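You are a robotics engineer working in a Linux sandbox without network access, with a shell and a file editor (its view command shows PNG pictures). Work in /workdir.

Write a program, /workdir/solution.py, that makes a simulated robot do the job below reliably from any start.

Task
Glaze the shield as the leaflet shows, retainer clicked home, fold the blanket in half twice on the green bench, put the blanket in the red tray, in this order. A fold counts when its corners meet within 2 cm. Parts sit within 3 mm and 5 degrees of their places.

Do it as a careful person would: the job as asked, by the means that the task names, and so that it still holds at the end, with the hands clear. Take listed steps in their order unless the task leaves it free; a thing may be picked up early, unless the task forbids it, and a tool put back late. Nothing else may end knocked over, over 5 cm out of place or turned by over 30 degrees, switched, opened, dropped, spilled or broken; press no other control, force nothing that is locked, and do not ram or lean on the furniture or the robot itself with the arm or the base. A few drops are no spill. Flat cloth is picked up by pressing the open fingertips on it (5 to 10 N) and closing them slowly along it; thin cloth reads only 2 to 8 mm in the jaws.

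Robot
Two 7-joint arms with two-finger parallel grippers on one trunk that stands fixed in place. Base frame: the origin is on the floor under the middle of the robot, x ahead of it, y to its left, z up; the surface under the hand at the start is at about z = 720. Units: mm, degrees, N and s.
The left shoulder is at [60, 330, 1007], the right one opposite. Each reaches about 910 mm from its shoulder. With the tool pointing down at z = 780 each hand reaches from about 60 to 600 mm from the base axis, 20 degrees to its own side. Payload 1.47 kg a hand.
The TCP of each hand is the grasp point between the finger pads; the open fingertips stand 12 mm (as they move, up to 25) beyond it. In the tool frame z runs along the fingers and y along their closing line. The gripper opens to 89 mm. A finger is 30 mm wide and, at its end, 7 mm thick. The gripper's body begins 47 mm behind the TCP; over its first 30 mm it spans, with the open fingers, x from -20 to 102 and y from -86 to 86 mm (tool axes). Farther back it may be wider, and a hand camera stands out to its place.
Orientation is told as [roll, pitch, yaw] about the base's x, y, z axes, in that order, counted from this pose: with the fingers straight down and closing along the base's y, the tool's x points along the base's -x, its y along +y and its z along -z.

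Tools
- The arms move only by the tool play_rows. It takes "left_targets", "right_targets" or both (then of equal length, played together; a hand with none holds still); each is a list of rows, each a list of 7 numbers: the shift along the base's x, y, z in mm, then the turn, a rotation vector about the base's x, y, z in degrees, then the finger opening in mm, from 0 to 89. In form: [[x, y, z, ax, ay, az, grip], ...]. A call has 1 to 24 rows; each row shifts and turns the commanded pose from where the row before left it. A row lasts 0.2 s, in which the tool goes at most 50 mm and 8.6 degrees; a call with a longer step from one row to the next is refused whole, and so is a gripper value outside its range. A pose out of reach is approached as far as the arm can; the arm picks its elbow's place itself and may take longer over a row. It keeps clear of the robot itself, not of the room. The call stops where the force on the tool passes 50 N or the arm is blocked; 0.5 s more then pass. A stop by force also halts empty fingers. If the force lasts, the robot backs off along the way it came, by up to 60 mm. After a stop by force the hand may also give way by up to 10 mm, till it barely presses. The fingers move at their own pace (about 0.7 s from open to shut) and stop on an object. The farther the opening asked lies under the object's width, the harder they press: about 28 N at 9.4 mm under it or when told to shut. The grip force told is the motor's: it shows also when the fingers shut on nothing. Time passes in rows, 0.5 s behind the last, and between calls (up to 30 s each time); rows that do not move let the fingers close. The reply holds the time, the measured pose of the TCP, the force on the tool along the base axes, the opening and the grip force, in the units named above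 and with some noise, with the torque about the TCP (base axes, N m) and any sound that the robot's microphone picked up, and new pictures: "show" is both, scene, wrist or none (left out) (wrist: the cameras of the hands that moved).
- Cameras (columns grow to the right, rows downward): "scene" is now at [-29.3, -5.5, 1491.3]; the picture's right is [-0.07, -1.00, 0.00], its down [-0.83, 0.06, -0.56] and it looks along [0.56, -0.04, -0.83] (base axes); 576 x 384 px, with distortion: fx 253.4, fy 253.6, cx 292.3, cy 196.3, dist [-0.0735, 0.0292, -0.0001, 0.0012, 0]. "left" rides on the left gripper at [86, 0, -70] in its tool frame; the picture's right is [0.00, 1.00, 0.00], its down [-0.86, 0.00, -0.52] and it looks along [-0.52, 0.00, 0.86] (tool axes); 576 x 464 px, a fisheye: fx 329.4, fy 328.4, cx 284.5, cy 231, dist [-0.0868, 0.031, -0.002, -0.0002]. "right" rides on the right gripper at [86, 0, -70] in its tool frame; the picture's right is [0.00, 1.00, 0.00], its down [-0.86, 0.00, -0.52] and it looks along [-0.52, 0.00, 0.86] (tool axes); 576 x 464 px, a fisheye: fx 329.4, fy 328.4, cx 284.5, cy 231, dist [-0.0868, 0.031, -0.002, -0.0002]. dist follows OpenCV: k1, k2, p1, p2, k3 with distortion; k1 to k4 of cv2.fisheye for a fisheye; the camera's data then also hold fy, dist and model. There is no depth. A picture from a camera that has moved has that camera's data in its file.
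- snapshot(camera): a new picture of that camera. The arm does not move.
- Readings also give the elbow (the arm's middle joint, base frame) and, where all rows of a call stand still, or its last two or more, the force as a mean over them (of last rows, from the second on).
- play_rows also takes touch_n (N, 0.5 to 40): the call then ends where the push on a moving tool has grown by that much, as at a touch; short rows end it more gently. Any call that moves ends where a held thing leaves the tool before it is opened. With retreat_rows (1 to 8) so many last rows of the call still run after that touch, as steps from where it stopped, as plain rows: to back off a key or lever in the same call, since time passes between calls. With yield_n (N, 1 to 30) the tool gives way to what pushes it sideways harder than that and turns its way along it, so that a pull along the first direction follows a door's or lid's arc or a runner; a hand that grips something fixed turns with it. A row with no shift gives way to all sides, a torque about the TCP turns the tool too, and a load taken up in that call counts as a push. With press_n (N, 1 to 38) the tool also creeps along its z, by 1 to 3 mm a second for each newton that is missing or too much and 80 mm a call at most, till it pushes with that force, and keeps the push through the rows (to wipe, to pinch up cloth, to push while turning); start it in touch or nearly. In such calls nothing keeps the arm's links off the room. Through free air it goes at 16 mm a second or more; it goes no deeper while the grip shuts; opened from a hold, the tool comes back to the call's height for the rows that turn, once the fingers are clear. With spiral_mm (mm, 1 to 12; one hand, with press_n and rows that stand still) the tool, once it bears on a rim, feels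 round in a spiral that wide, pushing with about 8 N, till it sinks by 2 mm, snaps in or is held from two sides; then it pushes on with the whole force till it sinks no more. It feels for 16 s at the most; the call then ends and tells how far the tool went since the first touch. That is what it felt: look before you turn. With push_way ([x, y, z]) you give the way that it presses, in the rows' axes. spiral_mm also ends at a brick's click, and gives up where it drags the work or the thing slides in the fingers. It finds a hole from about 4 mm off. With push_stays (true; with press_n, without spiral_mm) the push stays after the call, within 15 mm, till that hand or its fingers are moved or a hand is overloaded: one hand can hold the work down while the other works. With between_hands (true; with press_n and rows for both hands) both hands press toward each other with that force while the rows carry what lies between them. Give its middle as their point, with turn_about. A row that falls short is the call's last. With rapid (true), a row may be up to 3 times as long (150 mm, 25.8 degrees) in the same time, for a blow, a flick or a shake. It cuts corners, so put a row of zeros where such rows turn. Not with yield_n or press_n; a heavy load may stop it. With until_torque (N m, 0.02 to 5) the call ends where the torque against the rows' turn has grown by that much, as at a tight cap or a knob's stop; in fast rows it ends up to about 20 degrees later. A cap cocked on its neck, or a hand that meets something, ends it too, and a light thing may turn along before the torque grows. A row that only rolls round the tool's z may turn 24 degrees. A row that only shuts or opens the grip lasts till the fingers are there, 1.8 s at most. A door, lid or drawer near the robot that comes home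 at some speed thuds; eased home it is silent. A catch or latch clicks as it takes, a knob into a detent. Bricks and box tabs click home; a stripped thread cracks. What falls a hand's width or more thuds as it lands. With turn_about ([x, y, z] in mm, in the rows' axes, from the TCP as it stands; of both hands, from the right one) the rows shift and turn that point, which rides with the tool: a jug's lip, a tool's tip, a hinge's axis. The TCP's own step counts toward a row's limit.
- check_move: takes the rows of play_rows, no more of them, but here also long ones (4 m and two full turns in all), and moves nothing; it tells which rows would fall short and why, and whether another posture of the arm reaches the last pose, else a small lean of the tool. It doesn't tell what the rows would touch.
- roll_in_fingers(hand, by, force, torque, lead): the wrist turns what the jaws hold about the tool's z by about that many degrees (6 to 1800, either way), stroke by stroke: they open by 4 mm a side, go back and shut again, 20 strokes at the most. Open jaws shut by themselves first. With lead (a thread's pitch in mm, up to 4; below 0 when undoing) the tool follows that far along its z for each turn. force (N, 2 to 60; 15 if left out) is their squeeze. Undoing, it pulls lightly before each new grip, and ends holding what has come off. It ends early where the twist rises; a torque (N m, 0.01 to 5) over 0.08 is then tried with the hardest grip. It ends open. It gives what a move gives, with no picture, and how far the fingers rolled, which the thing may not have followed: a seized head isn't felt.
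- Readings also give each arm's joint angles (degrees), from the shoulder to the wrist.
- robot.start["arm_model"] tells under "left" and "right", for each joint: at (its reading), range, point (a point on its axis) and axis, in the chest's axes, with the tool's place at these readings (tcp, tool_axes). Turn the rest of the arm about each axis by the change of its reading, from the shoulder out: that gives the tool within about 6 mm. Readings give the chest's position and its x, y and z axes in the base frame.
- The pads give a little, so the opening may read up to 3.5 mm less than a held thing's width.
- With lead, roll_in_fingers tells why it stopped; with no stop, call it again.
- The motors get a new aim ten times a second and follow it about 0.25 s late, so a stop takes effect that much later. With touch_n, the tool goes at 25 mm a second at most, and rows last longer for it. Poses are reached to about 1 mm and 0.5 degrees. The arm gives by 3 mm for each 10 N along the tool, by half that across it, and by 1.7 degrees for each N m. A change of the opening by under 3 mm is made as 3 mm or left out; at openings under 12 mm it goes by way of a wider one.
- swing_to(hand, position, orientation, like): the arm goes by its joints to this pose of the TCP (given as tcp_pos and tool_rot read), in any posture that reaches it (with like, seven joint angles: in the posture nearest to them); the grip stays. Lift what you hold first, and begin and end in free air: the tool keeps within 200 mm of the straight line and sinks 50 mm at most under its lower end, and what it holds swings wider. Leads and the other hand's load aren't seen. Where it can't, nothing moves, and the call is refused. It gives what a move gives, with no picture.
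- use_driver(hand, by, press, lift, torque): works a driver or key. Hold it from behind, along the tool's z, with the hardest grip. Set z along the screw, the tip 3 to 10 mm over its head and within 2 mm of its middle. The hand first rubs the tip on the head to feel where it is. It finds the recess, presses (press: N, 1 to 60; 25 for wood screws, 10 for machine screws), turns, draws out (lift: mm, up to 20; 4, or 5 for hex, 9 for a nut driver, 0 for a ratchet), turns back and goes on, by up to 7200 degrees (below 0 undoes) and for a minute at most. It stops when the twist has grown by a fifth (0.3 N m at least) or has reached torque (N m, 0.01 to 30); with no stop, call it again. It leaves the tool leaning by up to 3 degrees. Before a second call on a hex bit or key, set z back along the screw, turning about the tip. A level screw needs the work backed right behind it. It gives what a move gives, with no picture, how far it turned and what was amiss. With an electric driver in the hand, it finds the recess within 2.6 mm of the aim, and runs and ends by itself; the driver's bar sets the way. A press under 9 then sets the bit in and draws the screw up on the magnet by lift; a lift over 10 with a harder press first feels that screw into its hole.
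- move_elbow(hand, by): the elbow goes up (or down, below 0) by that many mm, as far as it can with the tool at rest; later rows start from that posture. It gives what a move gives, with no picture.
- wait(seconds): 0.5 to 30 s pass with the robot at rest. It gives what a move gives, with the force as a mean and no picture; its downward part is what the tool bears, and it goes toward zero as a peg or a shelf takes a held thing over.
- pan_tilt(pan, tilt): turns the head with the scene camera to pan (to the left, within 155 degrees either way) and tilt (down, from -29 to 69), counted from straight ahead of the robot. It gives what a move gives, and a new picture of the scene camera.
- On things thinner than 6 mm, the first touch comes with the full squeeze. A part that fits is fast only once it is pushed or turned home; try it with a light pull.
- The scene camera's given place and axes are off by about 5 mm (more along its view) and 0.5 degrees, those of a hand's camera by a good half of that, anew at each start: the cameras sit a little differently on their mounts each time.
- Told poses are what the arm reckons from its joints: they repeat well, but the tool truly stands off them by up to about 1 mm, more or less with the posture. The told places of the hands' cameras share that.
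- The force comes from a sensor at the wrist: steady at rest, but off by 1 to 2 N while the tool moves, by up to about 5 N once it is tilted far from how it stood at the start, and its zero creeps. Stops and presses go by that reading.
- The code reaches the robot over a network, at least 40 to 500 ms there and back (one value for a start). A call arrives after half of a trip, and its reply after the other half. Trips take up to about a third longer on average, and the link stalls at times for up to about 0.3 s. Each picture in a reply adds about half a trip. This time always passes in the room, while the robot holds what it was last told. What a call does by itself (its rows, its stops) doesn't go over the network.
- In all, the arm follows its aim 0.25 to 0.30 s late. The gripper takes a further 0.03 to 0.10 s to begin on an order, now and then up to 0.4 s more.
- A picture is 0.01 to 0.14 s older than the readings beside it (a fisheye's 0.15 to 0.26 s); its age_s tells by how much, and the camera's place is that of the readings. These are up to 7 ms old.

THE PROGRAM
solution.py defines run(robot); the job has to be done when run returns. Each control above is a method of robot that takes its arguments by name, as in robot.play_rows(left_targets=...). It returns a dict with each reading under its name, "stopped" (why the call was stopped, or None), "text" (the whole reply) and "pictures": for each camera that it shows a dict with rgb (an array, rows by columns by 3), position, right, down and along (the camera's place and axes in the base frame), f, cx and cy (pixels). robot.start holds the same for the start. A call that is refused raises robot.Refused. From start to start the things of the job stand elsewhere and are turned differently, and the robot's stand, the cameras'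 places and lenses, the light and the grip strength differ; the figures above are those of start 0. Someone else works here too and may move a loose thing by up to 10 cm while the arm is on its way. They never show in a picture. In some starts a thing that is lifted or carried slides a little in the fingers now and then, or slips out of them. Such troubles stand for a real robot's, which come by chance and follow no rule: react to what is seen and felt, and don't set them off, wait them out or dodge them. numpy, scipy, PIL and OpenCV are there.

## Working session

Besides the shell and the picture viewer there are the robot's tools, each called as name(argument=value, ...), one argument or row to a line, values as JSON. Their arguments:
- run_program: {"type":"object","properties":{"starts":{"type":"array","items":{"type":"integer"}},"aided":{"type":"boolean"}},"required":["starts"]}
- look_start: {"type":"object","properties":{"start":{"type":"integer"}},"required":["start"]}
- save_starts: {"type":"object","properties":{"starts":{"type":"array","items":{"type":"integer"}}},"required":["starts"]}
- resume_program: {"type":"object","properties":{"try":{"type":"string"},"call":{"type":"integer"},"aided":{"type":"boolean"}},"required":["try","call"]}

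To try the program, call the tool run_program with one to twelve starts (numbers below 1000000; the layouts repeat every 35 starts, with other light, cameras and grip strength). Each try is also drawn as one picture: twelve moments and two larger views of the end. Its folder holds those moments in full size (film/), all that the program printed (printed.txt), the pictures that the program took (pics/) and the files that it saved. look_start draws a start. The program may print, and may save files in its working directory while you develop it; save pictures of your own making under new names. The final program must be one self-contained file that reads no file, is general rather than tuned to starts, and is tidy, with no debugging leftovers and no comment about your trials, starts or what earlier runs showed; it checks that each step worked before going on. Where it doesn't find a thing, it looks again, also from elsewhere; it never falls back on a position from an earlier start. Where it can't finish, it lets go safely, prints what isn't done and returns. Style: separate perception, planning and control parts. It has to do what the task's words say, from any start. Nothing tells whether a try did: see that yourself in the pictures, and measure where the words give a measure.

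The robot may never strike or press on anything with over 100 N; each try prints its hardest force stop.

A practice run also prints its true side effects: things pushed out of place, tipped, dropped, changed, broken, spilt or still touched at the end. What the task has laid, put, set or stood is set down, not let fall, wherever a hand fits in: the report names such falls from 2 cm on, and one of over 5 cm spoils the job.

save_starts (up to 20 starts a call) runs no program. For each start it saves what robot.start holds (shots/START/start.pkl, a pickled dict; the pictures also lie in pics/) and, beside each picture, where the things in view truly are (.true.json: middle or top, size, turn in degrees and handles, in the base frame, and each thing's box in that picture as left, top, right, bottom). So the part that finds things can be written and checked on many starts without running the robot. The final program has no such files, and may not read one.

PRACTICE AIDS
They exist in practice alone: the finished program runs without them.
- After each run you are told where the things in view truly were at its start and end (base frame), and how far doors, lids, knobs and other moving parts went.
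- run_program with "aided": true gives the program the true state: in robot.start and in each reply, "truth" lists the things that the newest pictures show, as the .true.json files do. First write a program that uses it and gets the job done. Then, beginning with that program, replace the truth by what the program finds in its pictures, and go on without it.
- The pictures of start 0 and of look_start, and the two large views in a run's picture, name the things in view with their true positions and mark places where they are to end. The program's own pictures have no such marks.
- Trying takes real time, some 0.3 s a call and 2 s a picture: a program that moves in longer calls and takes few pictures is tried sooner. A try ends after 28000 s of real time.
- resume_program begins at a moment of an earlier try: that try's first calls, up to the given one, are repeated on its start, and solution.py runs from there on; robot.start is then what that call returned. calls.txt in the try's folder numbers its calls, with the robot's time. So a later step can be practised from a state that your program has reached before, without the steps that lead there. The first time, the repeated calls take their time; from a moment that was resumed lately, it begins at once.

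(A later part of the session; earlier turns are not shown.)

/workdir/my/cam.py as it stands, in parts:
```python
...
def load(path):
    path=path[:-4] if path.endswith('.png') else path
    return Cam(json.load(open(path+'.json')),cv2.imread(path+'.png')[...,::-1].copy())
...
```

```bash
cd /workdir; for k in 13 30; do echo "=== $k"; cut -c1-200 runs/013_start$k/log.txt | grep -v '^together' | grep -v '^stretched' | tail -22; done; for k in 1 23; do echo "=== $k"; cut -c1-200 runs/013_start$k/log.txt | grep -v '^together'| grep -v '^stretched'; done
```

```text
=== 13
## survey call 31 t 84.50 w 370 [[590, -24, 721], [745, -172, 722], [523, 8, 721], [764, 218, 742]] [214, 285, 319, 298, 74, 390] [389.6 345.6] 0.60
end 0.00
pinch [('right', [555.0, 7.0, 743.0], [0.0, 0.0], 1.9)]
## survey call 42 t 116.10 w 585 [[444, 208, 721], [437, -189, 721], [753, -169, 734], [756, 176, 722]] [397, 316, 345, 313, 487, 484] [392.3 352.1] 0.95
end 391.61
pinch [('left', [495.0, 182.0, 743.0], [0.0, 0.0], 2.4), ('right', [488.0, -175.0, 743.0], [0.0, 0.0], 3.2)]
## survey call 57 t 157.20 w 827 [[374, 207, 638], [366, -179, 640], [694, -182, 729], [677, 189, 742]] [386, 328, 371, 303, 503, 481] [394.5 315. ] 0.98
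## swept call 60 t 166.10 w 851 [[376, 208, 639], [367, -179, 640], [694, -183, 727], [692, 204, 736]] [387, 327, 387, 316, 503, 502]
## survey call 67 t 179.60 w 921 [[393, 201, 721], [402, -187, 722], [795, -182, 727], [783, 206, 736]] [388, 393, 388, 390, 555, 547] [395.1 394.9] 0.97
## swept call 70 t 186.60 w 935 [[393, 201, 721], [402, -187, 722], [795, -182, 727], [783, 206, 736]] [388, 393, 388, 390, 555, 547]
## survey call 76 t 196.00 w 950 [[393, 201, 721], [402, -187, 722], [795, -182, 727], [783, 206, 736]] [388, 393, 388, 390, 555, 547] [395.  394.8] 0.97
square [386.9 393.4 389.5 388.7] [3.  3.3 4.4 2.7]
pinch [('left', [589.0, 184.0, 743.0], [0.0, 0.0], 2.4), ('right', [597.0, -174.0, 743.0], [0.0, 0.0], 2.4)]
## placed call 86 t 222.30 w 1142 [[415, 209, 724], [414, -185, 724], [421, -187, 721], [420, 207, 723]] [394, 7, 394, 5, 396, 392] [590. 186. 730.] [ 589. -175.  731.]
## survey call 90 t 229.10 w 1174 [[415, 209, 724], [414, -185, 724], [421, -187, 721], [420, 207, 723]] [394, 7, 394, 5, 396, 392] [396. 201.] 0.97
pinch [('left', [594.0, 6.0, 743.0], [0.0, 0.0], 4.1)]
## tent call 97 t 243.40 w 1242 [[436, 204, 724], [429, -185, 724], [436, -186, 721], [441, 201, 723]] [389, 7, 387, 5, 390, 386]
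pinch [('right', [431.0, 6.0, 743.0], [0.0, 0.0], 12.7)]
## gripped call 102 t 252.80 w 1318 [[423, 187, 724], [410, -158, 724], [419, -165, 721], [428, 184, 723]] [345, 11, 349, 5, 352, 342]
## lifted call 104 t 256.40 w 1352 [[430, 118, 760], [416, 101, 780], [561, 107, 721], [536, 152, 721]] [22, 145, 51, 111, 131, 130] [600. 105. 945.] [437. 105. 944.]
## placed call 106 t 260.80 w 1415 [[435, 74, 721], [404, 17, 722], [566, 47, 721], [556, 93, 721]] [64, 164, 47, 122, 133, 169] [ 600. -110.  733.] [ 438. -110.  732.]
## survey call 110 t 271.70 w 1453 [[434, 75, 721], [404, 17, 722], [567, 47, 721], [554, 93, 721]] [65, 165, 47, 121, 135, 168] [238.  235.1] 0.83
=== 30
pinch [('left', [513.0, 302.0, 743.0], [0.0, 0.0], 2.4), ('right', [483.0, -55.0, 743.0], [0.0, 0.0], 2.4)]
## survey call 67 t 159.70 w 1111 [[689, -92, 721], [672, 276, 753], [380, 297, 637], [374, -85, 638]] [368, 292, 382, 315, 496, 468] [397.5 318. ] 0.97
## swept call 70 t 168.20 w 1141 [[695, -72, 721], [709, 312, 742], [381, 331, 656], [375, -51, 642]] [384, 328, 382, 320, 510, 493]
## survey call 78 t 184.00 w 1187 [[799, -69, 721], [797, 316, 742], [406, 317, 721], [409, -65, 725]] [385, 391, 382, 390, 550, 543] [402. 396.] 0.97
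## swept call 81 t 193.00 w 1204 [[800, -69, 721], [796, 315, 743], [406, 318, 721], [407, -70, 725]] [384, 390, 388, 393, 552, 547]
## survey call 87 t 203.40 w 1221 [[800, -69, 721], [796, 315, 743], [406, 318, 721], [407, -70, 725]] [384, 390, 388, 393, 552, 547] [402.7 396.2] 0.97
square [394.1 395.5 394.7 392.9] [3.8 4.8 1.6 8.4]
pinch [('left', [603.0, 302.0, 743.0], [0.0, 0.0], 2.8), ('right', [604.0, -61.0, 743.0], [0.0, 0.0], 3.2)]
## placed call 97 t 234.10 w 1345 [[416, -83, 723], [416, 310, 721], [416, 312, 722], [412, -82, 729]] [393, 2, 394, 4, 395, 392] [590. 289. 730.] [590. -75. 729.]
## survey call 101 t 241.30 w 1359 [[416, -83, 723], [416, 310, 721], [416, 311, 722], [412, -82, 729]] [393, 1, 393, 4, 394, 392] [403.5 202.5] 0.96
pinch [('left', [593.0, 110.0, 743.0], [0.0, 0.0], 4.0)]
## tent call 108 t 258.90 w 1420 [[445, -73, 723], [444, 294, 721], [444, 296, 722], [441, -72, 729]] [367, 2, 368, 4, 369, 366]
pinch [('right', [435.0, 110.0, 743.0], [0.0, 0.0], 4.8)]
## gripped call 113 t 268.00 w 1519 [[435, -55, 723], [426, 269, 721], [425, 269, 722], [430, -52, 729]] [324, 1, 321, 5, 324, 321]
## lifted call 115 t 273.10 w 1564 [[425, 194, 773], [411, 199, 785], [412, 210, 785], [412, 197, 794]] [14, 11, 13, 13, 20, 2] [599. 206. 944.] [441. 207. 945.]
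## placed call 117 t 278.10 w 1596 [[430, 145, 722], [412, 150, 721], [410, 150, 722], [409, 129, 721]] [18, 2, 21, 26, 20, 21] [599.  -8. 733.] [442.  -7. 734.]
## survey call 122 t 289.90 w 1619 [[430, 145, 721], [412, 149, 721], [410, 150, 722], [409, 129, 721]] [18, 2, 21, 26, 20, 20] [207.4 200.9] 0.96
tray Patch(centre=array([ 662.1, -261.9]), axis=array([1., 0.]), size=array([267., 267.]), fill=np.float64(0.8788035831985693))
pinch [('right', [526.0, -25.0, 743.0], [-1.0, 8.0], 12.4)]
## lifted call 131 t 309.20 w 1676 [[516, 92, 721], [501, 98, 724], [469, 36, 781], [457, -28, 779]] [16, 69, 65, 133, 73, 133] [494. 447. 927.] [519.  36. 960.]
## placed call 133 t 315.30 w 1704 [[690, -52, 721], [693, -51, 723], [560, -176, 725], [600, -223, 725]] [3, 182, 61, 193, 179, 195] [494. 447. 927.] [ 662. -332.  737.]
## end call 136 t 321.00 w 1719 [[690, -52, 721], [693, -51, 723], [562, -173, 725], [600, -223, 725]] [3, 179, 62, 193, 176, 195]
=== 1
S [706. 315.]
layout Layout(front=np.float64(338.4774745119437), left=np.float64(203.53833800499874), right=np.float64(-279.46166199500124), tray=array([ 626.5, -425. ]))
## survey call 12 t 24.20 w 38 [[569, -10, 721], [670, -113, 721], [469, -205, 721], [435, -8, 722]] [144, 221, 199, 134, 219, 257] [251.9 247.3] 0.69
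pinch [('right', [512.0, -219.0, 743.0], [0.0, 0.0], 4.3)]
pinch [('left', [463.0, 106.0, 743.0], [0.0, 0.0], 1.5)]
## survey call 31 t 81.10 w 474 [[695, 191, 723], [560, 4, 721], [698, -274, 738], [515, -115, 722]] [230, 310, 242, 355, 465, 127] [386.9 316.7] 0.52
end 0.00
pinch [('left', [548.0, -107.0, 743.0], [0.0, 0.0], 2.4)]
pinch [('right', [572.0, -194.0, 743.0], [0.0, 0.0], 4.8)]
## survey call 54 t 145.40 w 1166 [[482, -23, 721], [704, -254, 732], [533, -82, 725], [702, 171, 734]] [320, 242, 304, 293, 77, 425] [372.  364.1] 0.59
end 0.00
pinch [('right', [516.0, -25.0, 743.0], [0.0, 0.0], 0.0)]
pinch [('right', [516.0, -21.0, 743.0], [0.0, 0.0], 1.3)]
pinch [('right', [511.0, -16.0, 743.0], [0.0, 0.0], 2.0)]
## survey call 79 t 205.90 w 1541 [[682, -212, 742], [424, -263, 723], [403, 131, 721], [729, 101, 752]] [262, 394, 327, 316, 442, 474] [402.4 352.6] 0.93
end 396.80
pinch [('left', [457.0, 112.0, 743.0], [0.0, 0.0], 2.4), ('right', [481.0, -251.0, 743.0], [0.0, 0.0], 2.4)]
## survey call 94 t 242.30 w 1621 [[625, -234, 725], [330, -223, 623], [335, 159, 625], [601, 129, 721]] [295, 382, 267, 363, 488, 444] [402.8 306.4] 0.96
## swept call 97 t 250.00 w 1630 [[626, -234, 721], [330, -223, 623], [335, 159, 625], [601, 129, 721]] [296, 382, 267, 363, 489, 444]
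## survey call 105 t 265.60 w 1657 [[722, -233, 721], [330, -225, 723], [336, 161, 721], [697, 130, 721]] [392, 386, 362, 363, 551, 510] [406.3 401.5] 0.96
## swept call 108 t 272.80 w 1668 [[722, -233, 721], [330, -225, 723], [336, 161, 721], [697, 130, 721]] [392, 386, 362, 363, 551, 510]
## survey call 114 t 282.50 w 1680 [[722, -233, 721], [330, -225, 723], [336, 161, 721], [697, 130, 721]] [392, 386, 362, 363, 551, 510] [404.4 402.6] 0.96
square [389.2 401.9 400.3 397.7] [ 3.3  1.5 36.8  9.3]
pinch [('left', [394.0, 148.0, 743.0], [0.0, 0.0], 2.4), ('right', [388.0, -210.0, 743.0], [0.0, 0.0], 2.4)]
## survey call 127 t 318.50 w 1794 [[401, -234, 721], [664, -218, 722], [665, 161, 723], [421, 139, 741]] [263, 379, 244, 373, 475, 431] [407.1 331.5] 0.95
square [398.3 401.6 331.3 317.9] [28.   6.1  3.5  3.6]
CRASH Traceback (most recent call last):
  File "solution.py", line 1643, in run
    try: fn(Spy(robot))
         ~~^^^^^^^^^^^^
  File "solution.py", line 1722, in experiment
    F.first_fold(F.flatten())
                 ~~~~~~~~~^^
  File "solution.py", line 1528, in flatten
    self.spy("turn")
    ~~~~~~~~^^^^^^^^
  File "solution.py", line 1669, in spy
    if time.time() - T0 > s.LIMIT: raise Trouble('time')
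                                   ^^^^^^^^^^^^^^^^^^^^^
<run_path>.Trouble: time

=== 23
S [756. 415.]
layout Layout(front=np.float64(386.09999999999997), left=np.float64(292.5), right=np.float64(-184.5), tray=array([ 672.6, -328.5]))
## survey call 13 t 32.20 w 42 [[662, 73, 721], [757, -37, 721], [532, -84, 721], [491, 96, 722]] [145, 229, 184, 172, 203, 297] [274.3 207.4] 0.77
pinch [('left', [519.0, 73.0, 743.0], [0.0, 0.0], 2.6)]
pinch [('right', [691.0, -39.0, 743.0], [0.0, 0.0], 2.6)]
## survey call 31 t 92.70 w 481 [[561, 99, 723], [826, -23, 721], [632, -36, 726], [749, 244, 736]] [291, 194, 303, 237, 152, 277] [480.  277.5] 0.57
end 0.00
pinch [('right', [590.0, 97.0, 743.0], [0.0, 0.0], 0.6)]
pinch [('right', [588.0, 97.0, 743.0], [0.0, 0.0], 1.9)]
## survey call 49 t 144.30 w 976 [[753, -96, 738], [440, -134, 722], [442, 255, 725], [796, 203, 721]] [315, 389, 357, 302, 468, 490] [393.4 357.2] 0.94
end 379.77
pinch [('left', [495.0, 229.0, 743.0], [0.0, 0.0], 0.0)]
pinch [('left', [495.0, 229.0, 743.0], [0.0, 0.0], 3.2)]
pinch [('right', [496.0, -122.0, 743.0], [0.0, 0.0], 2.6)]
## survey call 76 t 212.90 w 1286 [[670, -152, 721], [372, -121, 620], [375, 263, 643], [639, 193, 721]] [299, 384, 273, 346, 509, 412] [398.6 317.9] 0.93
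## swept call 79 t 222.70 w 1300 [[688, -109, 721], [373, -62, 641], [375, 322, 690], [689, 243, 721]] [318, 384, 323, 352, 532, 439]
## survey call 86 t 238.60 w 1326 [[803, -99, 721], [412, -91, 722], [397, 264, 724], [746, 250, 721]] [391, 355, 349, 353, 544, 477] [397.4 394. ] 0.92
## swept call 89 t 248.70 w 1340 [[803, -99, 721], [412, -91, 722], [397, 264, 724], [746, 250, 721]] [391, 355, 349, 353, 544, 477]
## survey call 95 t 260.60 w 1352 [[803, -99, 721], [412, -91, 722], [397, 264, 724], [746, 250, 721]] [391, 355, 349, 353, 544, 477] [397.5 393. ] 0.92
square [353.9 397.4 389.4 389.5] [ 1.6  2.7 44.7 11.6]
## survey call 96 t 262.80 w 1356 [[803, -99, 721], [412, -91, 722], [397, 264, 724], [746, 250, 721]] [391, 355, 349, 353, 544, 477] [398.1 392.9] 0.92
pinch [('left', [424.0, 241.0, 743.0], [0.0, 0.0], 1.9)]
pinch [('right', [722.0, -78.0, 743.0], [0.0, 0.0], 2.6)]
## survey call 114 t 318.80 w 1586 [[777, -166, 721], [545, 29, 721], [747, 273, 741], [566, 51, 721]] [303, 316, 286, 302, 440, 30] [555. 295.] 0.49
end 0.00
pinch [('right', [572.0, 34.0, 743.0], [0.0, 0.0], 3.8)]
## survey call 125 t 357.30 w 1741 [[430, -123, 724], [756, -104, 736], [793, 226, 738], [761, -97, 753]] [326, 332, 324, 332, 503, 8] [485.9 264.6] 0.54
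end 0.00
pinch [('left', [467.0, -112.0, 743.0], [0.0, 0.0], 2.6)]
CRASH Traceback (most recent call last):
  File "solution.py", line 1643, in run
    try: fn(Spy(robot))
         ~~^^^^^^^^^^^^
  File "solution.py", line 1722, in experiment
    F.first_fold(F.flatten())
                 ~~~~~~~~~^^
  File "solution.py", line 1530, in flatten
    end, laid = self.spread(), False
                ~~~~~~~~~~~^^
  File "solution.py", line 1445, in spread
    self.spy("turn")
    ~~~~~~~~^^^^^^^^
  File "solution.py", line 1669, in spy
    if time.time() - T0 > s.LIMIT: raise Trouble('time')
                                   ^^^^^^^^^^^^^^^^^^^^^
<run_path>.Trouble: time
```

```bash
cd /workdir; grep -n -A8 -E '^#(13[6-9]|14[0-2]) ' runs/013_start2/calls.log | grep -v '^--' | cut -c1-220 | tail -28; echo; grep -A6 -E '^#(16[6-8]) ' runs/013_start11/calls.log | cut -c1-220
```

```text
397-    l n=10 p[544.9, 60.0, 852.7] r[-0.3, -0.2, -179.4] F[0.1, -0.1, 0.0] w44.4/0.0 q[ 25  24   5 105  -3  52  32]
398:#137 play_rows {'rapid': True} t=305.0 w=1440(+3)
399-    r n=5 p[336.6, 58.3, 852.5] r[0.2, 0.1, 0.4] F[0.4, -0.8, 0.0] w44.4/0.1 q[  19   13   36  125  -10   46 -119]
400:#138 play_rows {} t=307.2 w=1443(+2)
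401-    l n=4 p[545.3, 60.6, 758.6] r[0.2, 0.0, -179.5] F[-0.2, 0.1, 0.0] w44.4/0.1 q[ 25  33   4 108  -4  39  32]
402-    r n=4 p[375.0, 59.7, 759.7] r[0.2, 0.1, 0.4] F[0.4, -0.8, 0.4] w44.4/0.0 q[  23   29   29  121  -23   36 -114]
403:#139 play_rows {'touch_n': 3} t=308.8 w=1448(+6)
404-    l n=5 p[545.2, 60.2, 745.8] r[0.1, 0.0, -179.5] F[-0.1, 0.0, 0.8] w44.4/0.0 q[ 25  35   4 108  -4  37  32]
405-    r n=5 p[374.8, 60.0, 746.0] r[-0.3, 0.1, 0.9] F[0.6, -0.9, 1.7] w44.4/0.1 q[  24   31   27  120  -24   35 -113]
406-    STOP stopped in row 5 (right hand): the force on the tool changed by as much as was asked; the commanded pose now lies on the row's line, as far along as the tool got
407-    cloth [[365, 258, 721], [366, -138, 721], [365, -136, 726], [361, 253, 725]] 0.51 731.0
408:#140 play_rows {'press_n': 22} t=320.8 w=1521(+72)
409-    l n=7 p[550.4, 57.0, 746.8] r[0.5, 0.8, -179.8] F[-1.6, 0.5, 23.2] w6.7/8.0 q[ 25  35   4 107  -4  37  32]
410-    r n=7 p[379.2, 65.2, 746.8] r[0.5, -0.7, 0.7] F[1.4, -0.9, 20.6] w5.5/18.5 q[  24   31   27  120  -25   34 -112]
411-    cloth [[380, 246, 721], [362, -114, 721], [360, -112, 726], [375, 241, 725]] 0.46 740.0
412:#141 play_rows {} t=321.8 w=1528(+7)
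413-    l n=2 p[544.8, 61.0, 758.5] r[0.0, 0.1, -179.8] F[0.1, -0.1, -0.4] w5.3/3.6 q[ 25  33   4 108  -4  39  32]
414-    r n=2 p[375.1, 58.7, 760.6] r[-0.2, -0.1, 0.7] F[0.3, -0.6, 0.1] w5.3/18.2 q[  22   29   29  121  -23   36 -113]
415-    cloth [[363, 240, 721], [365, -119, 721], [363, -117, 726], [359, 235, 725]] 0.46 752.0
416:#142 play_rows {'show': 'both'} t=322.6 w=1535(+7)
417-    l n=1 p[545.2, 60.6, 759.0] r[0.0, 0.2, -179.8] F[0.1, 0.2, -0.3] w5.3/4.1 q[ 25  33   4 108  -4  39  32]
418-    r n=1 p[375.1, 59.1, 761.0] r[-0.2, -0.1, 0.7] F[0.4, -0.7, 0.2] w5.3/18.0 q[  22   28   29  121  -23   36 -113]
419-#143 play_rows {} t=325.0 w=1550(+14)
420-    l n=8 p[551.4, 161.6, 969.4] r[0.3, 0.0, -179.9] F[0.0, 0.3, -0.8] w5.3/4.2 q[ 17   9   2 105   0  66  19]
421-    r n=8 p[381.2, 161.8, 969.1] r[-0.2, 0.0, 0.1] F[0.2, -0.5, -0.2] w5.3/18.4 q[  29   27   37   86  -17   73 -113]
422-    cloth [[368, 176, 761], [373, 173, 761], [373, 160, 764], [370, 178, 767]] 0.06 961.0
423-#144 play_rows {'show': 'both'} t=325.8 w=1557(+8)
424-    l n=1 p[552.0, 161.8, 969.6] r[0.2, -0.1, -179.8] F[-0.1, -0.2, -0.8] w5.3/4.1 q[ 17  10   2 105   0  66  19]

#166 play_rows {'touch_n': 3} t=384.5 w=1699(+7)
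    l n=5 p[432.2, -39.1, 748.8] r[0.2, 0.1, -0.1] F[0.7, -0.1, 1.8] w44.5/0.1 q[  39   30    6  116   -5   35 -132]
    r n=5 p[600.3, -37.9, 748.1] r[-0.3, 0.3, -179.8] F[-0.3, 0.8, 0.1] w44.5/0.0 q[26 44  3 92 -2 44 30]
    STOP stopped in row 5 (left hand): the force on the tool changed by as much as was asked; the commanded pose now lies on the row's line, as far along as the tool got
#167 play_rows {'press_n': 22} t=400.9 w=1789(+90)
    l n=7 p[437.4, -43.3, 749.2] r[-0.7, -0.7, 0.0] F[0.6, -0.5, 21.3] w4.5/7.7 q[  39   31    6  115   -6   34 -132]
    r n=7 p[605.2, -33.3, 746.8] r[-0.9, 1.0, -179.6] F[-1.6, 1.0, 21.7] w7.0/3.5 q[26 44  3 91 -2 44 30]
    cloth [[435, -220, 727], [410, 129, 724], [414, 138, 722], [438, -219, 721]] 0.46 740.0
#168 play_rows {} t=402.5 w=1799(+10)
    l n=2 p[432.6, -38.4, 763.1] r[0.0, 0.1, 0.0] F[0.5, -0.3, 0.3] w2.9/4.0 q[  38   28    7  116   -5   36 -132]
    r n=2 p[599.2, -37.9, 757.2] r[-0.4, 0.3, 179.9] F[-0.1, 0.4, 0.1] w3.5/27.8 q[26 42  3 92 -2 45 30]
    cloth [[420, -217, 726], [414, 137, 724], [418, 146, 722], [423, -216, 721]] 0.46 752.0
#169 play_rows {'show': 'both'} t=403.3 w=1804(+5)
    l n=1 p[432.5, -38.4, 763.1] r[0.0, 0.1, 0.0] F[0.5, -0.3, 0.2] w2.9/4.4 q[  38   28    7  116   -5   36 -132]
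    r n=1 p[599.2, -37.9, 757.1] r[-0.4, 0.3, 179.9] F[0.0, 0.4, 0.0] w3.5/27.7 q[26 42  3 92 -2 45 30]
```

```bash
cd /workdir; for k in 0 2 11 13 30; do echo "== $k"; grep -E "^#|^    [lr] " runs/013_start$k/calls.log | awk '/^#/{c=$1} /^    [lr] /{for(i=1;i<=NF;i++) if($i ~ /^w[0-9.]+\//){split(substr($i,2),a,"/"); if(a[1]<14) printf "%s%s:%s ", c,$1,substr($i,2)}}' | fold -w 220; echo; done | cut -c1-220 | head -60
```

```text
== 0
#17l:4.8/5.8 #18l:3.8/3.6 #19l:2.9/27.7 #24r:8.3/5.9 #25r:3.2/26.3 #26l:2.9/28.4 #26r:3.2/25.6 #27l:2.9/27.6 #27r:3.2/24.9 #28l:2.9/28.2 #28r:3.2/26.1 #35r:1.9/27.7 #36r:1.6/27.9 #37l:2.9/27.9 #37r:1.6/27.9 #38l:2.9/27.7
 #38r:1.6/28.4 #39l:2.9/27.9 #39r:1.6/27.7 #49l:2.6/27.9 #49r:2.6/26.0 #50l:2.6/28.2 #50r:2.6/26.2 #51l:2.6/27.9 #51r:2.6/25.8 #52l:2.6/27.1 #52r:2.6/26.3 #53l:2.6/27.7 #53r:2.6/27.2 #58r:0.0/14.9 #59l:0.0/22.7 #60l:0.0/
23.6 #60r:0.0/14.8 #62r:0.0/14.8 #63r:0.0/14.5 #64r:0.0/15.2 #65r:0.0/14.9 #66r:0.0/15.3 #68r:0.0/22.4 #69l:0.0/20.5 #70l:0.0/20.6 #70r:0.0/22.4 #81l:2.6/27.9 #81r:2.6/28.3 #82l:2.6/27.6 #82r:2.6/27.9 #83l:2.6/28.1 #83r:
2.6/28.5 #84l:2.6/28.1 #84r:2.6/27.6 #85l:2.6/27.7 #85r:2.6/28.0 #86l:2.6/27.7 #86r:2.6/28.0 #95l:2.6/25.6 #95r:2.9/27.2 #96l:2.6/25.6 #96r:2.9/27.9 #97l:2.6/25.7 #97r:2.9/28.0 #98l:2.6/25.5 #98r:2.9/27.7 #99l:2.6/25.2 #
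99r:2.9/28.2 #100l:2.6/25.4 #100r:2.9/27.2 #101l:2.6/25.4 #101r:2.9/28.5 
== 2
#16l:2.4/27.3 #17l:2.4/27.9 #18l:2.4/28.3 #19l:2.4/28.2 #24r:6.5/19.9 #25r:4.1/28.3 #26l:2.4/28.0 #26r:4.1/28.3 #27l:2.4/28.2 #27r:4.1/27.6 #28l:2.4/27.7 #28r:4.1/28.0 #35r:1.9/28.2 #36r:1.9/27.8 #37l:2.4/28.1 #37r:1.7/2
7.7 #38l:2.4/28.4 #38r:1.7/27.8 #39l:2.4/28.4 #39r:1.7/27.5 #49l:2.4/28.1 #49r:2.9/5.6 #50l:2.4/28.6 #50r:2.9/5.7 #51l:2.4/28.4 #51r:2.9/5.9 #52l:2.4/28.1 #52r:2.9/5.2 #53l:2.4/28.1 #53r:2.9/5.2 #58l:0.0/21.8 #59r:0.0/22
.7 #60l:0.0/21.8 #60r:0.0/22.4 #62l:0.0/22.1 #63l:0.0/22.1 #64l:0.0/21.6 #65l:0.0/21.8 #66l:0.0/21.6 #68l:0.0/21.6 #69r:0.0/23.0 #70l:0.0/22.0 #70r:0.0/23.0 #81l:2.4/24.6 #81r:2.4/27.0 #82l:2.4/24.6 #82r:2.4/27.3 #83l:2.
4/24.6 #83r:2.4/26.6 #84l:2.4/24.3 #84r:2.4/26.4 #85l:2.4/24.7 #85r:2.4/26.9 #94l:2.4/27.3 #94r:2.4/28.1 #95l:2.4/27.8 #95r:2.4/27.7 #96l:2.4/28.4 #96r:2.4/27.6 #97l:2.4/27.8 #97r:2.4/28.0 #98l:2.4/27.8 #98r:2.4/28.2 #10
3l:0.0/15.3 #104r:0.0/14.7 #105l:0.0/15.3 #105r:0.0/15.1 #107l:0.0/15.1 #108l:0.0/15.5 #109l:0.0/15.3 #110l:0.0/15.1 #111l:0.0/15.4 #113l:0.0/23.0 #114r:0.0/19.9 #115l:0.0/23.1 #115r:0.0/20.1 #126l:3.6/3.2 #126r:2.4/27.9
 #127l:2.4/28.2 #127r:2.4/27.9 #128l:2.4/28.2 #128r:2.4/28.1 #129l:2.4/27.9 #129r:2.4/27.9 #130l:2.4/27.6 #130r:2.4/27.5 #131l:2.4/28.3 #131r:2.4/27.7 #140l:6.7/8.0 #140r:5.5/18.5 #141l:5.3/3.6 #141r:5.3/18.2 #142l:5.3/4
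.1 #142r:5.3/18.0 #143l:5.3/4.2 #143r:5.3/18.4 #144l:5.3/4.1 #144r:5.3/18.5 #145l:5.3/4.7 #145r:5.5/18.1 #146l:5.3/4.5 #146r:5.5/18.9 #157r:7.7/9.2 #158r:6.7/7.0 #159r:6.7/7.2 #160r:6.7/6.9 #161r:6.7/6.7 #162r:6.7/7.1 
== 11
#17l:4.5/3.3 #18l:2.6/27.7 #19l:2.6/27.9 #24r:4.5/4.3 #25r:4.5/2.9 #26l:2.6/28.0 #26r:3.8/3.0 #27l:2.6/28.0 #27r:4.5/3.7 #28l:2.6/28.3 #28r:4.5/3.1 #35r:1.6/27.6 #36r:1.6/28.2 #37l:1.9/28.1 #37r:1.6/27.5 #38l:1.9/28.1 #3
8r:1.6/28.1 #39l:2.6/27.8 #39r:1.6/27.8 #46l:2.6/27.9 #47l:2.6/28.0 #48l:2.6/28.5 #48r:1.6/27.8 #49l:2.6/28.1 #49r:1.6/28.2 #50l:2.6/28.0 #50r:1.6/28.2 #60l:3.2/3.2 #61l:2.6/28.3 #64r:1.6/27.6 #65r:1.6/27.9 #66l:2.6/28.2
 #66r:1.6/28.0 #67l:2.6/28.3 #67r:1.6/28.0 #68l:2.6/27.8 #68r:1.6/27.6 #73r:0.0/20.4 #74l:0.0/22.8 #75l:0.0/22.6 #75r:0.0/20.7 #77r:0.0/20.1 #78r:0.0/20.5 #79r:0.0/20.9 #80r:0.0/20.7 #81r:0.0/20.1 #83r:0.0/20.1 #84l:0.0/
20.9 #85l:0.0/20.2 #85r:0.0/20.2 #96l:6.4/9.3 #97l:1.9/28.2 #100r:2.6/28.0 #101r:2.6/27.7 #102l:1.9/28.1 #102r:2.6/27.6 #103l:1.9/28.2 #103r:2.6/27.9 #104l:1.9/27.6 #104r:2.6/27.6 #113l:2.6/27.7 #114l:2.6/28.0 #117r:2.6/
28.4 #118r:2.6/27.9 #119l:2.6/27.9 #119r:2.6/28.2 #120l:2.6/27.9 #120r:2.6/28.2 #121l:2.6/27.9 #121r:2.6/28.0 #126r:0.0/19.8 #127l:0.0/23.3 #128l:0.0/22.8 #128r:0.0/20.3 #130r:0.0/20.0 #131r:0.0/20.1 #132r:0.0/20.2 #133r
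:0.0/20.4 #134r:0.0/20.2 #136r:0.0/23.4 #137l:0.0/22.1 #138l:0.0/22.5 #138r:0.0/22.1 #149l:2.6/27.3 #150l:2.6/27.5 #153r:3.2/2.7 #154r:2.6/28.4 #155l:2.6/28.1 #155r:2.6/27.7 #156l:2.6/28.1 #156r:2.6/27.9 #157l:2.6/27.4 #
157r:2.6/28.0 #158l:2.6/28.1 #158r:2.6/28.0 #167l:4.5/7.7 #167r:7.0/3.5 #168l:2.9/4.0 #168r:3.5/27.8 #169l:2.9/4.4 #169r:3.5/27.7 #170l:2.9/4.5 #170r:3.5/28.1 #171l:2.9/4.0 #171r:3.5/27.6 #172l:2.9/4.0 #172r:3.8/28.0 #17
3l:2.9/4.0 #173r:3.8/28.1 
== 13
#16l:2.7/5.8 #17l:2.7/5.8 #18l:2.7/5.8 #19l:2.7/6.2 #24r:4.1/5.3 #25r:3.2/3.1 #26l:2.7/6.7 #26r:3.2/3.2 #27l:2.7/5.9 #27r:3.2/2.9 #28l:2.7/6.2 #28r:3.2/3.1 #35r:1.9/27.7 #36r:1.9/28.1 #37l:2.7/6.0 #37r:1.9/27.8 #38l:2.7/
6.2 #38r:1.9/28.0 #39l:2.7/6.1 #39r:1.9/27.7 #49l:2.4/28.3 #49r:3.2/2.8 #50l:2.4/27.6 #50r:3.2/3.0 #51l:2.4/28.0 #51r:3.2/2.2 #52l:2.4/28.1 #52r:3.2/3.0 #53l:2.4/28.3 #53r:3.2/2.8 #58l:0.0/14.6 #59r:0.0/23.0 #60l:0.0/14.
7 #60r:0.0/22.6 #62l:0.0/15.0 #63l:0.0/15.2 #64l:0.0/15.0 #65l:0.0/15.1 #66l:0.0/15.3 #68l:0.0/22.5 #69r:0.0/21.4 #70l:0.0/22.3 #70r:0.0/20.7 #81l:4.9/4.7 #81r:4.1/3.8 #82l:2.4/27.8 #82r:2.4/28.1 #83l:2.4/27.9 #83r:2.4/2
7.5 #84l:2.4/28.1 #84r:2.4/27.6 #85l:2.4/27.5 #85r:2.4/27.6 #86l:2.4/28.1 #86r:2.4/28.1 #95l:4.1/28.6 #96l:4.1/28.2 #97l:4.1/27.6 #100r:12.7/25.2 #101r:12.7/25.6 #102l:4.1/28.2 #102r:12.7/24.9 #103l:4.1/27.7 #103r:12.4/2
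5.6 #104l:4.1/28.5 #104r:12.4/25.6 #105l:4.1/27.9 #105r:12.4/25.2 #106l:4.1/28.1 #106r:12.4/25.1 
== 30
#16l:4.4/17.0 #17l:4.4/17.4 #18l:4.4/16.5 #23r:2.4/27.8 #24r:2.4/27.7 #25l:4.4/16.5 #25r:2.4/28.2 #26l:4.4/16.3 #26r:2.4/27.8 #27l:4.4/16.8 #27r:2.4/28.0 #34r:2.0/28.3 #35r:2.0/27.6 #36l:4.4/16.5 #36r:2.0/28.2 #37l:4.4/1
6.6 #37r:2.0/27.7 #38l:4.4/16.6 #38r:2.0/27.9 #45l:2.4/28.0 #46l:2.4/27.9 #47l:2.4/28.0 #47r:2.0/27.9 #48l:2.4/27.4 #48r:2.0/28.1 #49l:2.4/27.9 #49r:2.0/27.8 #59l:2.4/28.4 #59r:2.4/26.2 #60l:2.4/28.0 #60r:2.4/26.2 #61l:2
.4/27.8 #61r:2.4/26.0 #62l:2.4/28.0 #62r:2.4/26.5 #63l:2.4/27.8 #63r:2.4/26.1 #68l:0.0/20.9 #69r:0.0/20.2 #70l:0.0/20.6 #70r:0.0/20.2 #72l:0.0/20.4 #73l:0.0/20.8 #74l:0.0/20.6 #75l:0.0/20.5 #76l:0.0/20.6 #77l:0.0/21.1 #7
9l:0.0/22.6 #80r:0.0/20.5 #81l:0.0/22.8 #81r:0.0/20.1 #92l:4.0/8.7 #92r:3.2/3.1 #93l:2.8/6.4 #93r:3.2/3.6 #94l:2.8/5.4 #94r:3.2/2.9 #95l:2.8/5.9 #95r:3.2/3.8 #96l:2.8/5.7 #96r:2.8/3.1 #97l:2.8/5.6 #97r:2.8/3.2 #106l:5.6/
3.2 #107l:4.0/27.9 #108l:4.0/28.3 #111r:11.6/25.0 #112r:4.8/6.7 #113l:4.0/27.9 #113r:4.8/6.8 #114l:4.0/28.3 #114r:4.8/6.8 #115l:4.0/27.5 #115r:4.8/6.5 #116l:4.0/27.7 #116r:4.4/27.9 #117l:4.0/27.6 #117r:4.4/28.1 #128r:12.
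8/25.3 #129r:12.4/24.5 #130r:12.4/23.8 #131r:12.4/24.9 #132r:12.4/24.3 #133r:12.4/24.7 
```

```bash
cd /workdir; cat my/sheet.py | head -30; ls runs/013_start11/v | tail -20 | tr '\n' ' '; python3 my/sheet.py my/a.png 3 0.9 runs/013_start11/v/169_left.png runs/013_start11/v/169_right.png runs/013_start11/v/171_scene.png runs/013_start2/v/142_left.png runs/013_start2/v/142_right.png runs/013_start2/v/144_scene.png
```

```text
import cv2, numpy as np, sys
def sheet(files, out, cols=3, scale=1.0, labels=None):
    ims=[cv2.imread(f) if isinstance(f,str) else f for f in files]
    ims=[cv2.resize(i,None,fx=scale,fy=scale,interpolation=cv2.INTER_AREA if scale<1 else cv2.INTER_CUBIC) for i in ims]
    h=max(i.shape[0] for i in ims); w=max(i.shape[1] for i in ims)
    rows=(len(ims)+cols-1)//cols
    S=np.zeros((rows*h,cols*w,3),np.uint8)
    for k,i in enumerate(ims):
        r,c=divmod(k,cols)
        i=i.copy()
        if labels: cv2.putText(i,str(labels[k]),(5,20),0,0.6,(0,255,255),2)
        S[r*h:r*h+i.shape[0],c*w:c*w+i.shape[1]]=i
    cv2.imwrite(out,S)
if __name__=='__main__':
    out=sys.argv[1]; cols=int(sys.argv[2]); sc=float(sys.argv[3]); fs=sys.argv[4:]
    sheet(fs,out,cols,sc,[f.split('/')[-1][:-4] for f in fs])
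169_left.json 169_left.png 169_right.json 169_right.png 169_scene.json 169_scene.png 171_left.json 171_left.png 171_right.json 171_right.png 171_scene.json 171_scene.png 173_left.json 173_left.png 173_right.json 173_right.png 173_scene.json 173_scene.png 177_right.json 177_right.png 
```

View /workdir/my/a.png

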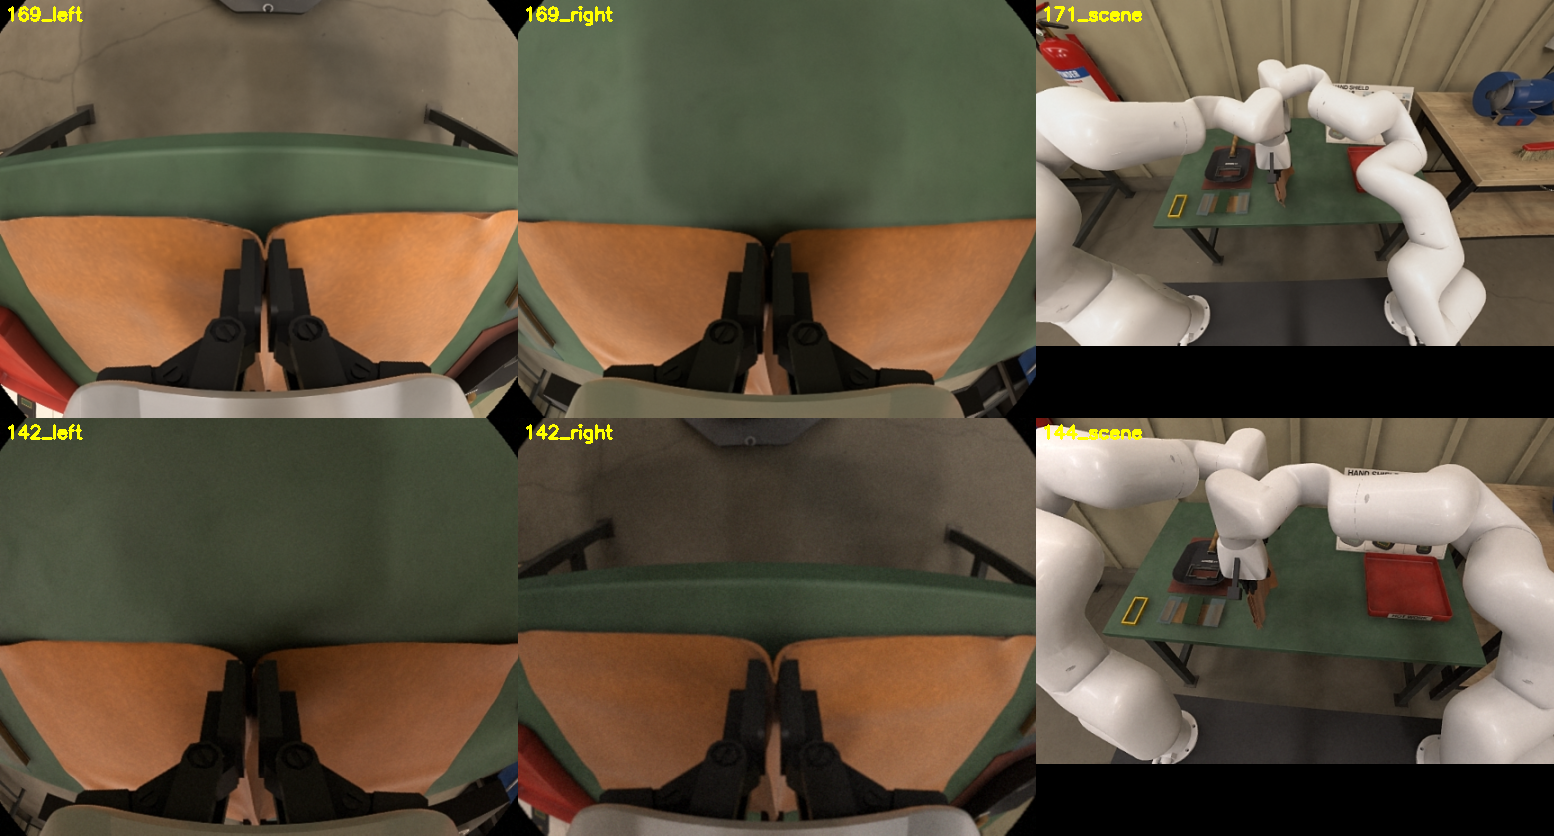

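```bash
cd /workdir; ls runs/013_start2/v | grep png | tail -16 | tr '\n' ' '; python3 my/sheet.py my/a.png 4 0.7 runs/013_start2/v/146_right.png runs/013_start2/v/151_*.png runs/013_start2/v/160_scene.png runs/013_start2/v/160_right.png runs/013_start2/v/162_right.png runs/013_start2/v/165_right.png runs/013_start30/v/122_*.png runs/013_start30/v/131_scene.png; grep -E "cloth" runs/013_start2/calls.log | tail -12; python3 -c "
import json;d=json.load(open('runs/013_start2/v/165_right.json'))
print([t for t in d['truth'] if t['name'].startswith('blanket')])"
```

```text
144_left.png 144_right.png 144_scene.png 146_left.png 146_right.png 146_scene.png 151_left.png 153_right.png 154_right.png 160_left.png 160_right.png 160_scene.png 162_left.png 162_right.png 162_scene.png 165_right.png     cloth [[365, 258, 721], [366, -138, 721], [365, -136, 726], [361, 253, 725]] 0.51 731.0
    cloth [[380, 246, 721], [362, -114, 721], [360, -112, 726], [375, 241, 725]] 0.46 740.0
    cloth [[363, 240, 721], [365, -119, 721], [363, -117, 726], [359, 235, 725]] 0.46 752.0
    cloth [[368, 176, 761], [373, 173, 761], [373, 160, 764], [370, 178, 767]] 0.06 961.0
    cloth [[368, 164, 761], [373, 163, 761], [373, 148, 765], [370, 167, 767]] 0.05 961.0
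    cloth [[367, 129, 721], [373, 123, 721], [370, 106, 721], [369, 128, 726]] 0.25 748.0
    cloth [[367, 126, 722], [373, 121, 721], [370, 104, 721], [370, 123, 727]] 0.25 747.0
    cloth [[367, 125, 722], [373, 120, 721], [370, 103, 721], [370, 122, 727]] 0.24 761.0
    cloth [[401, -13, 760], [403, -17, 762], [400, -27, 771], [411, -7, 768]] 0.08 973.0
    cloth [[412, -25, 760], [413, -29, 762], [409, -39, 771], [422, -16, 767]] 0.07 974.0
    cloth [[532, -243, 725], [552, -267, 726], [542, -281, 725], [555, -225, 725]] 0.21 768.0
    cloth [[532, -243, 725], [552, -267, 725], [542, -282, 725], [555, -225, 725]] 0.23 767.0
[{'name': 'blanket', 'centre': [610.0, -302.0, 736.0], 'corners': [[511.0, -381.0, 728.0], [705.0, -394.0, 737.0], [701.0, -222.0, 738.0], [519.0, -227.0, 740.0]], 'top_z': 767.0, 'own_corners': [[532.0, -243.0, 725.0], [552.0, -267.0, 725.0], [542.0, -282.0, 725.0], [555.0, -225.0, 725.0]], 'lies_open': 0.23}, {'name': 'blanket tray', 'top': [610.0, -310.0, 724.0], 'size': [264.0, 264.0], 'yaw': -90.0}]
```

View /workdir/my/a.png

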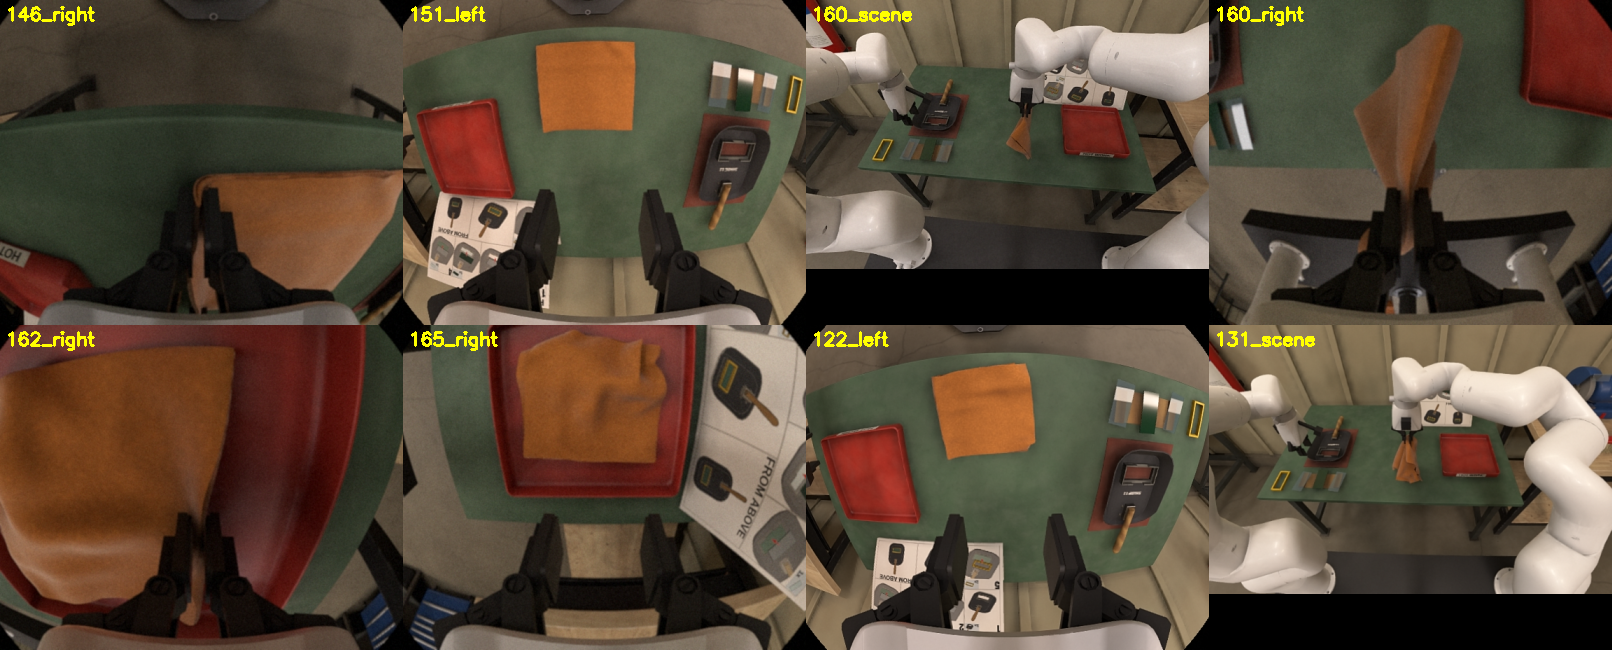

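```bash
cd /workdir; for kc in 0:86 2:131 11:158 4:131 13:86 30:97 0:101 2:146 11:173 4:151 13:106 30:117; do k=${kc%:*}; c=${kc#*:}; python3 - <<E
import json,glob
fs=sorted(glob.glob('runs/013_start$k/v/*.json'))
out=[]
for f in fs:
    n=int(f.split('/')[-1][:3])
    if $c<=n<=$c+6:
        d=json.load(open(f)); b=[t for t in d['truth'] if t['name']=='blanket']
        if b and (not out or out[-1][0]!=n): out.append((n,b[0]['top_z'],b[0]['lies_open'],[[int(v) for v in q] for q in b[0]['corners']]))
print($k,out[0][:3],out[-1])
E
done; python3 - <<E
import cv2,numpy as np
a=[cv2.imread('/workdir/runs/013_start%d/v/%s.png'%(k,n)) for k,n in ((2,'153_right'),(2,'154_right'),(30,'124_right'),(30,'125_right'))]
print([x is not None for x in a])
cv2.imwrite('/workdir/my/a.png',np.hstack([cv2.resize(x,None,fx=.7,fy=.7) for x in a if x is not None]))
E
```

```text
0 (86, 745.0, 0.5) (90, 730.0, 0.51, [[314, 159, 723], [313, -231, 724], [509, -238, 729], [511, 157, 726]])
2 (131, 745.0, 0.49) (135, 732.0, 0.51, [[365, 258, 721], [367, -139, 721], [559, -137, 731], [556, 257, 731]])
11 (158, 746.0, 0.49) (162, 729.0, 0.51, [[420, 163, 722], [419, -234, 727], [615, -234, 723], [613, 160, 725]])
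4 (131, 746.0, 0.49) (135, 744.0, 0.5, [[318, 261, 721], [311, -134, 722], [507, -138, 730], [498, 257, 723]])
13 (86, 746.0, 0.49) (90, 733.0, 0.52, [[415, 209, 724], [414, -185, 724], [610, -186, 730], [611, 208, 731]])
30 (97, 744.0, 0.49) (101, 739.0, 0.5, [[416, 311, 722], [412, -82, 729], [607, -85, 730], [596, 303, 728]])
0 (101, 759.0, 0.27) (105, 763.0, 0.3, [[330, 23, 721], [324, -190, 732], [520, -161, 723], [551, -10, 736]])
2 (146, 748.0, 0.25) (151, 738.0, 0.26, [[367, 129, 721], [368, -66, 738], [564, -66, 737], [565, 130, 725]])
11 (173, 760.0, 0.28) (177, 760.0, 0.3, [[429, 15, 721], [434, -187, 724], [630, -164, 745], [650, 14, 730]])
4 (151, 756.0, 0.26) (156, 754.0, 0.29, [[316, 104, 736], [327, -97, 735], [515, -70, 728], [512, 126, 732]])
13 (106, 755.0, 0.28) (110, 755.0, 0.3, [[434, 75, 721], [425, -146, 725], [617, -119, 734], [636, 66, 735]])
30 (117, 765.0, 0.24) (122, 752.0, 0.26, [[410, 150, 722], [428, -42, 727], [618, -19, 738], [606, 157, 721]])
[True, True, True, True]
```

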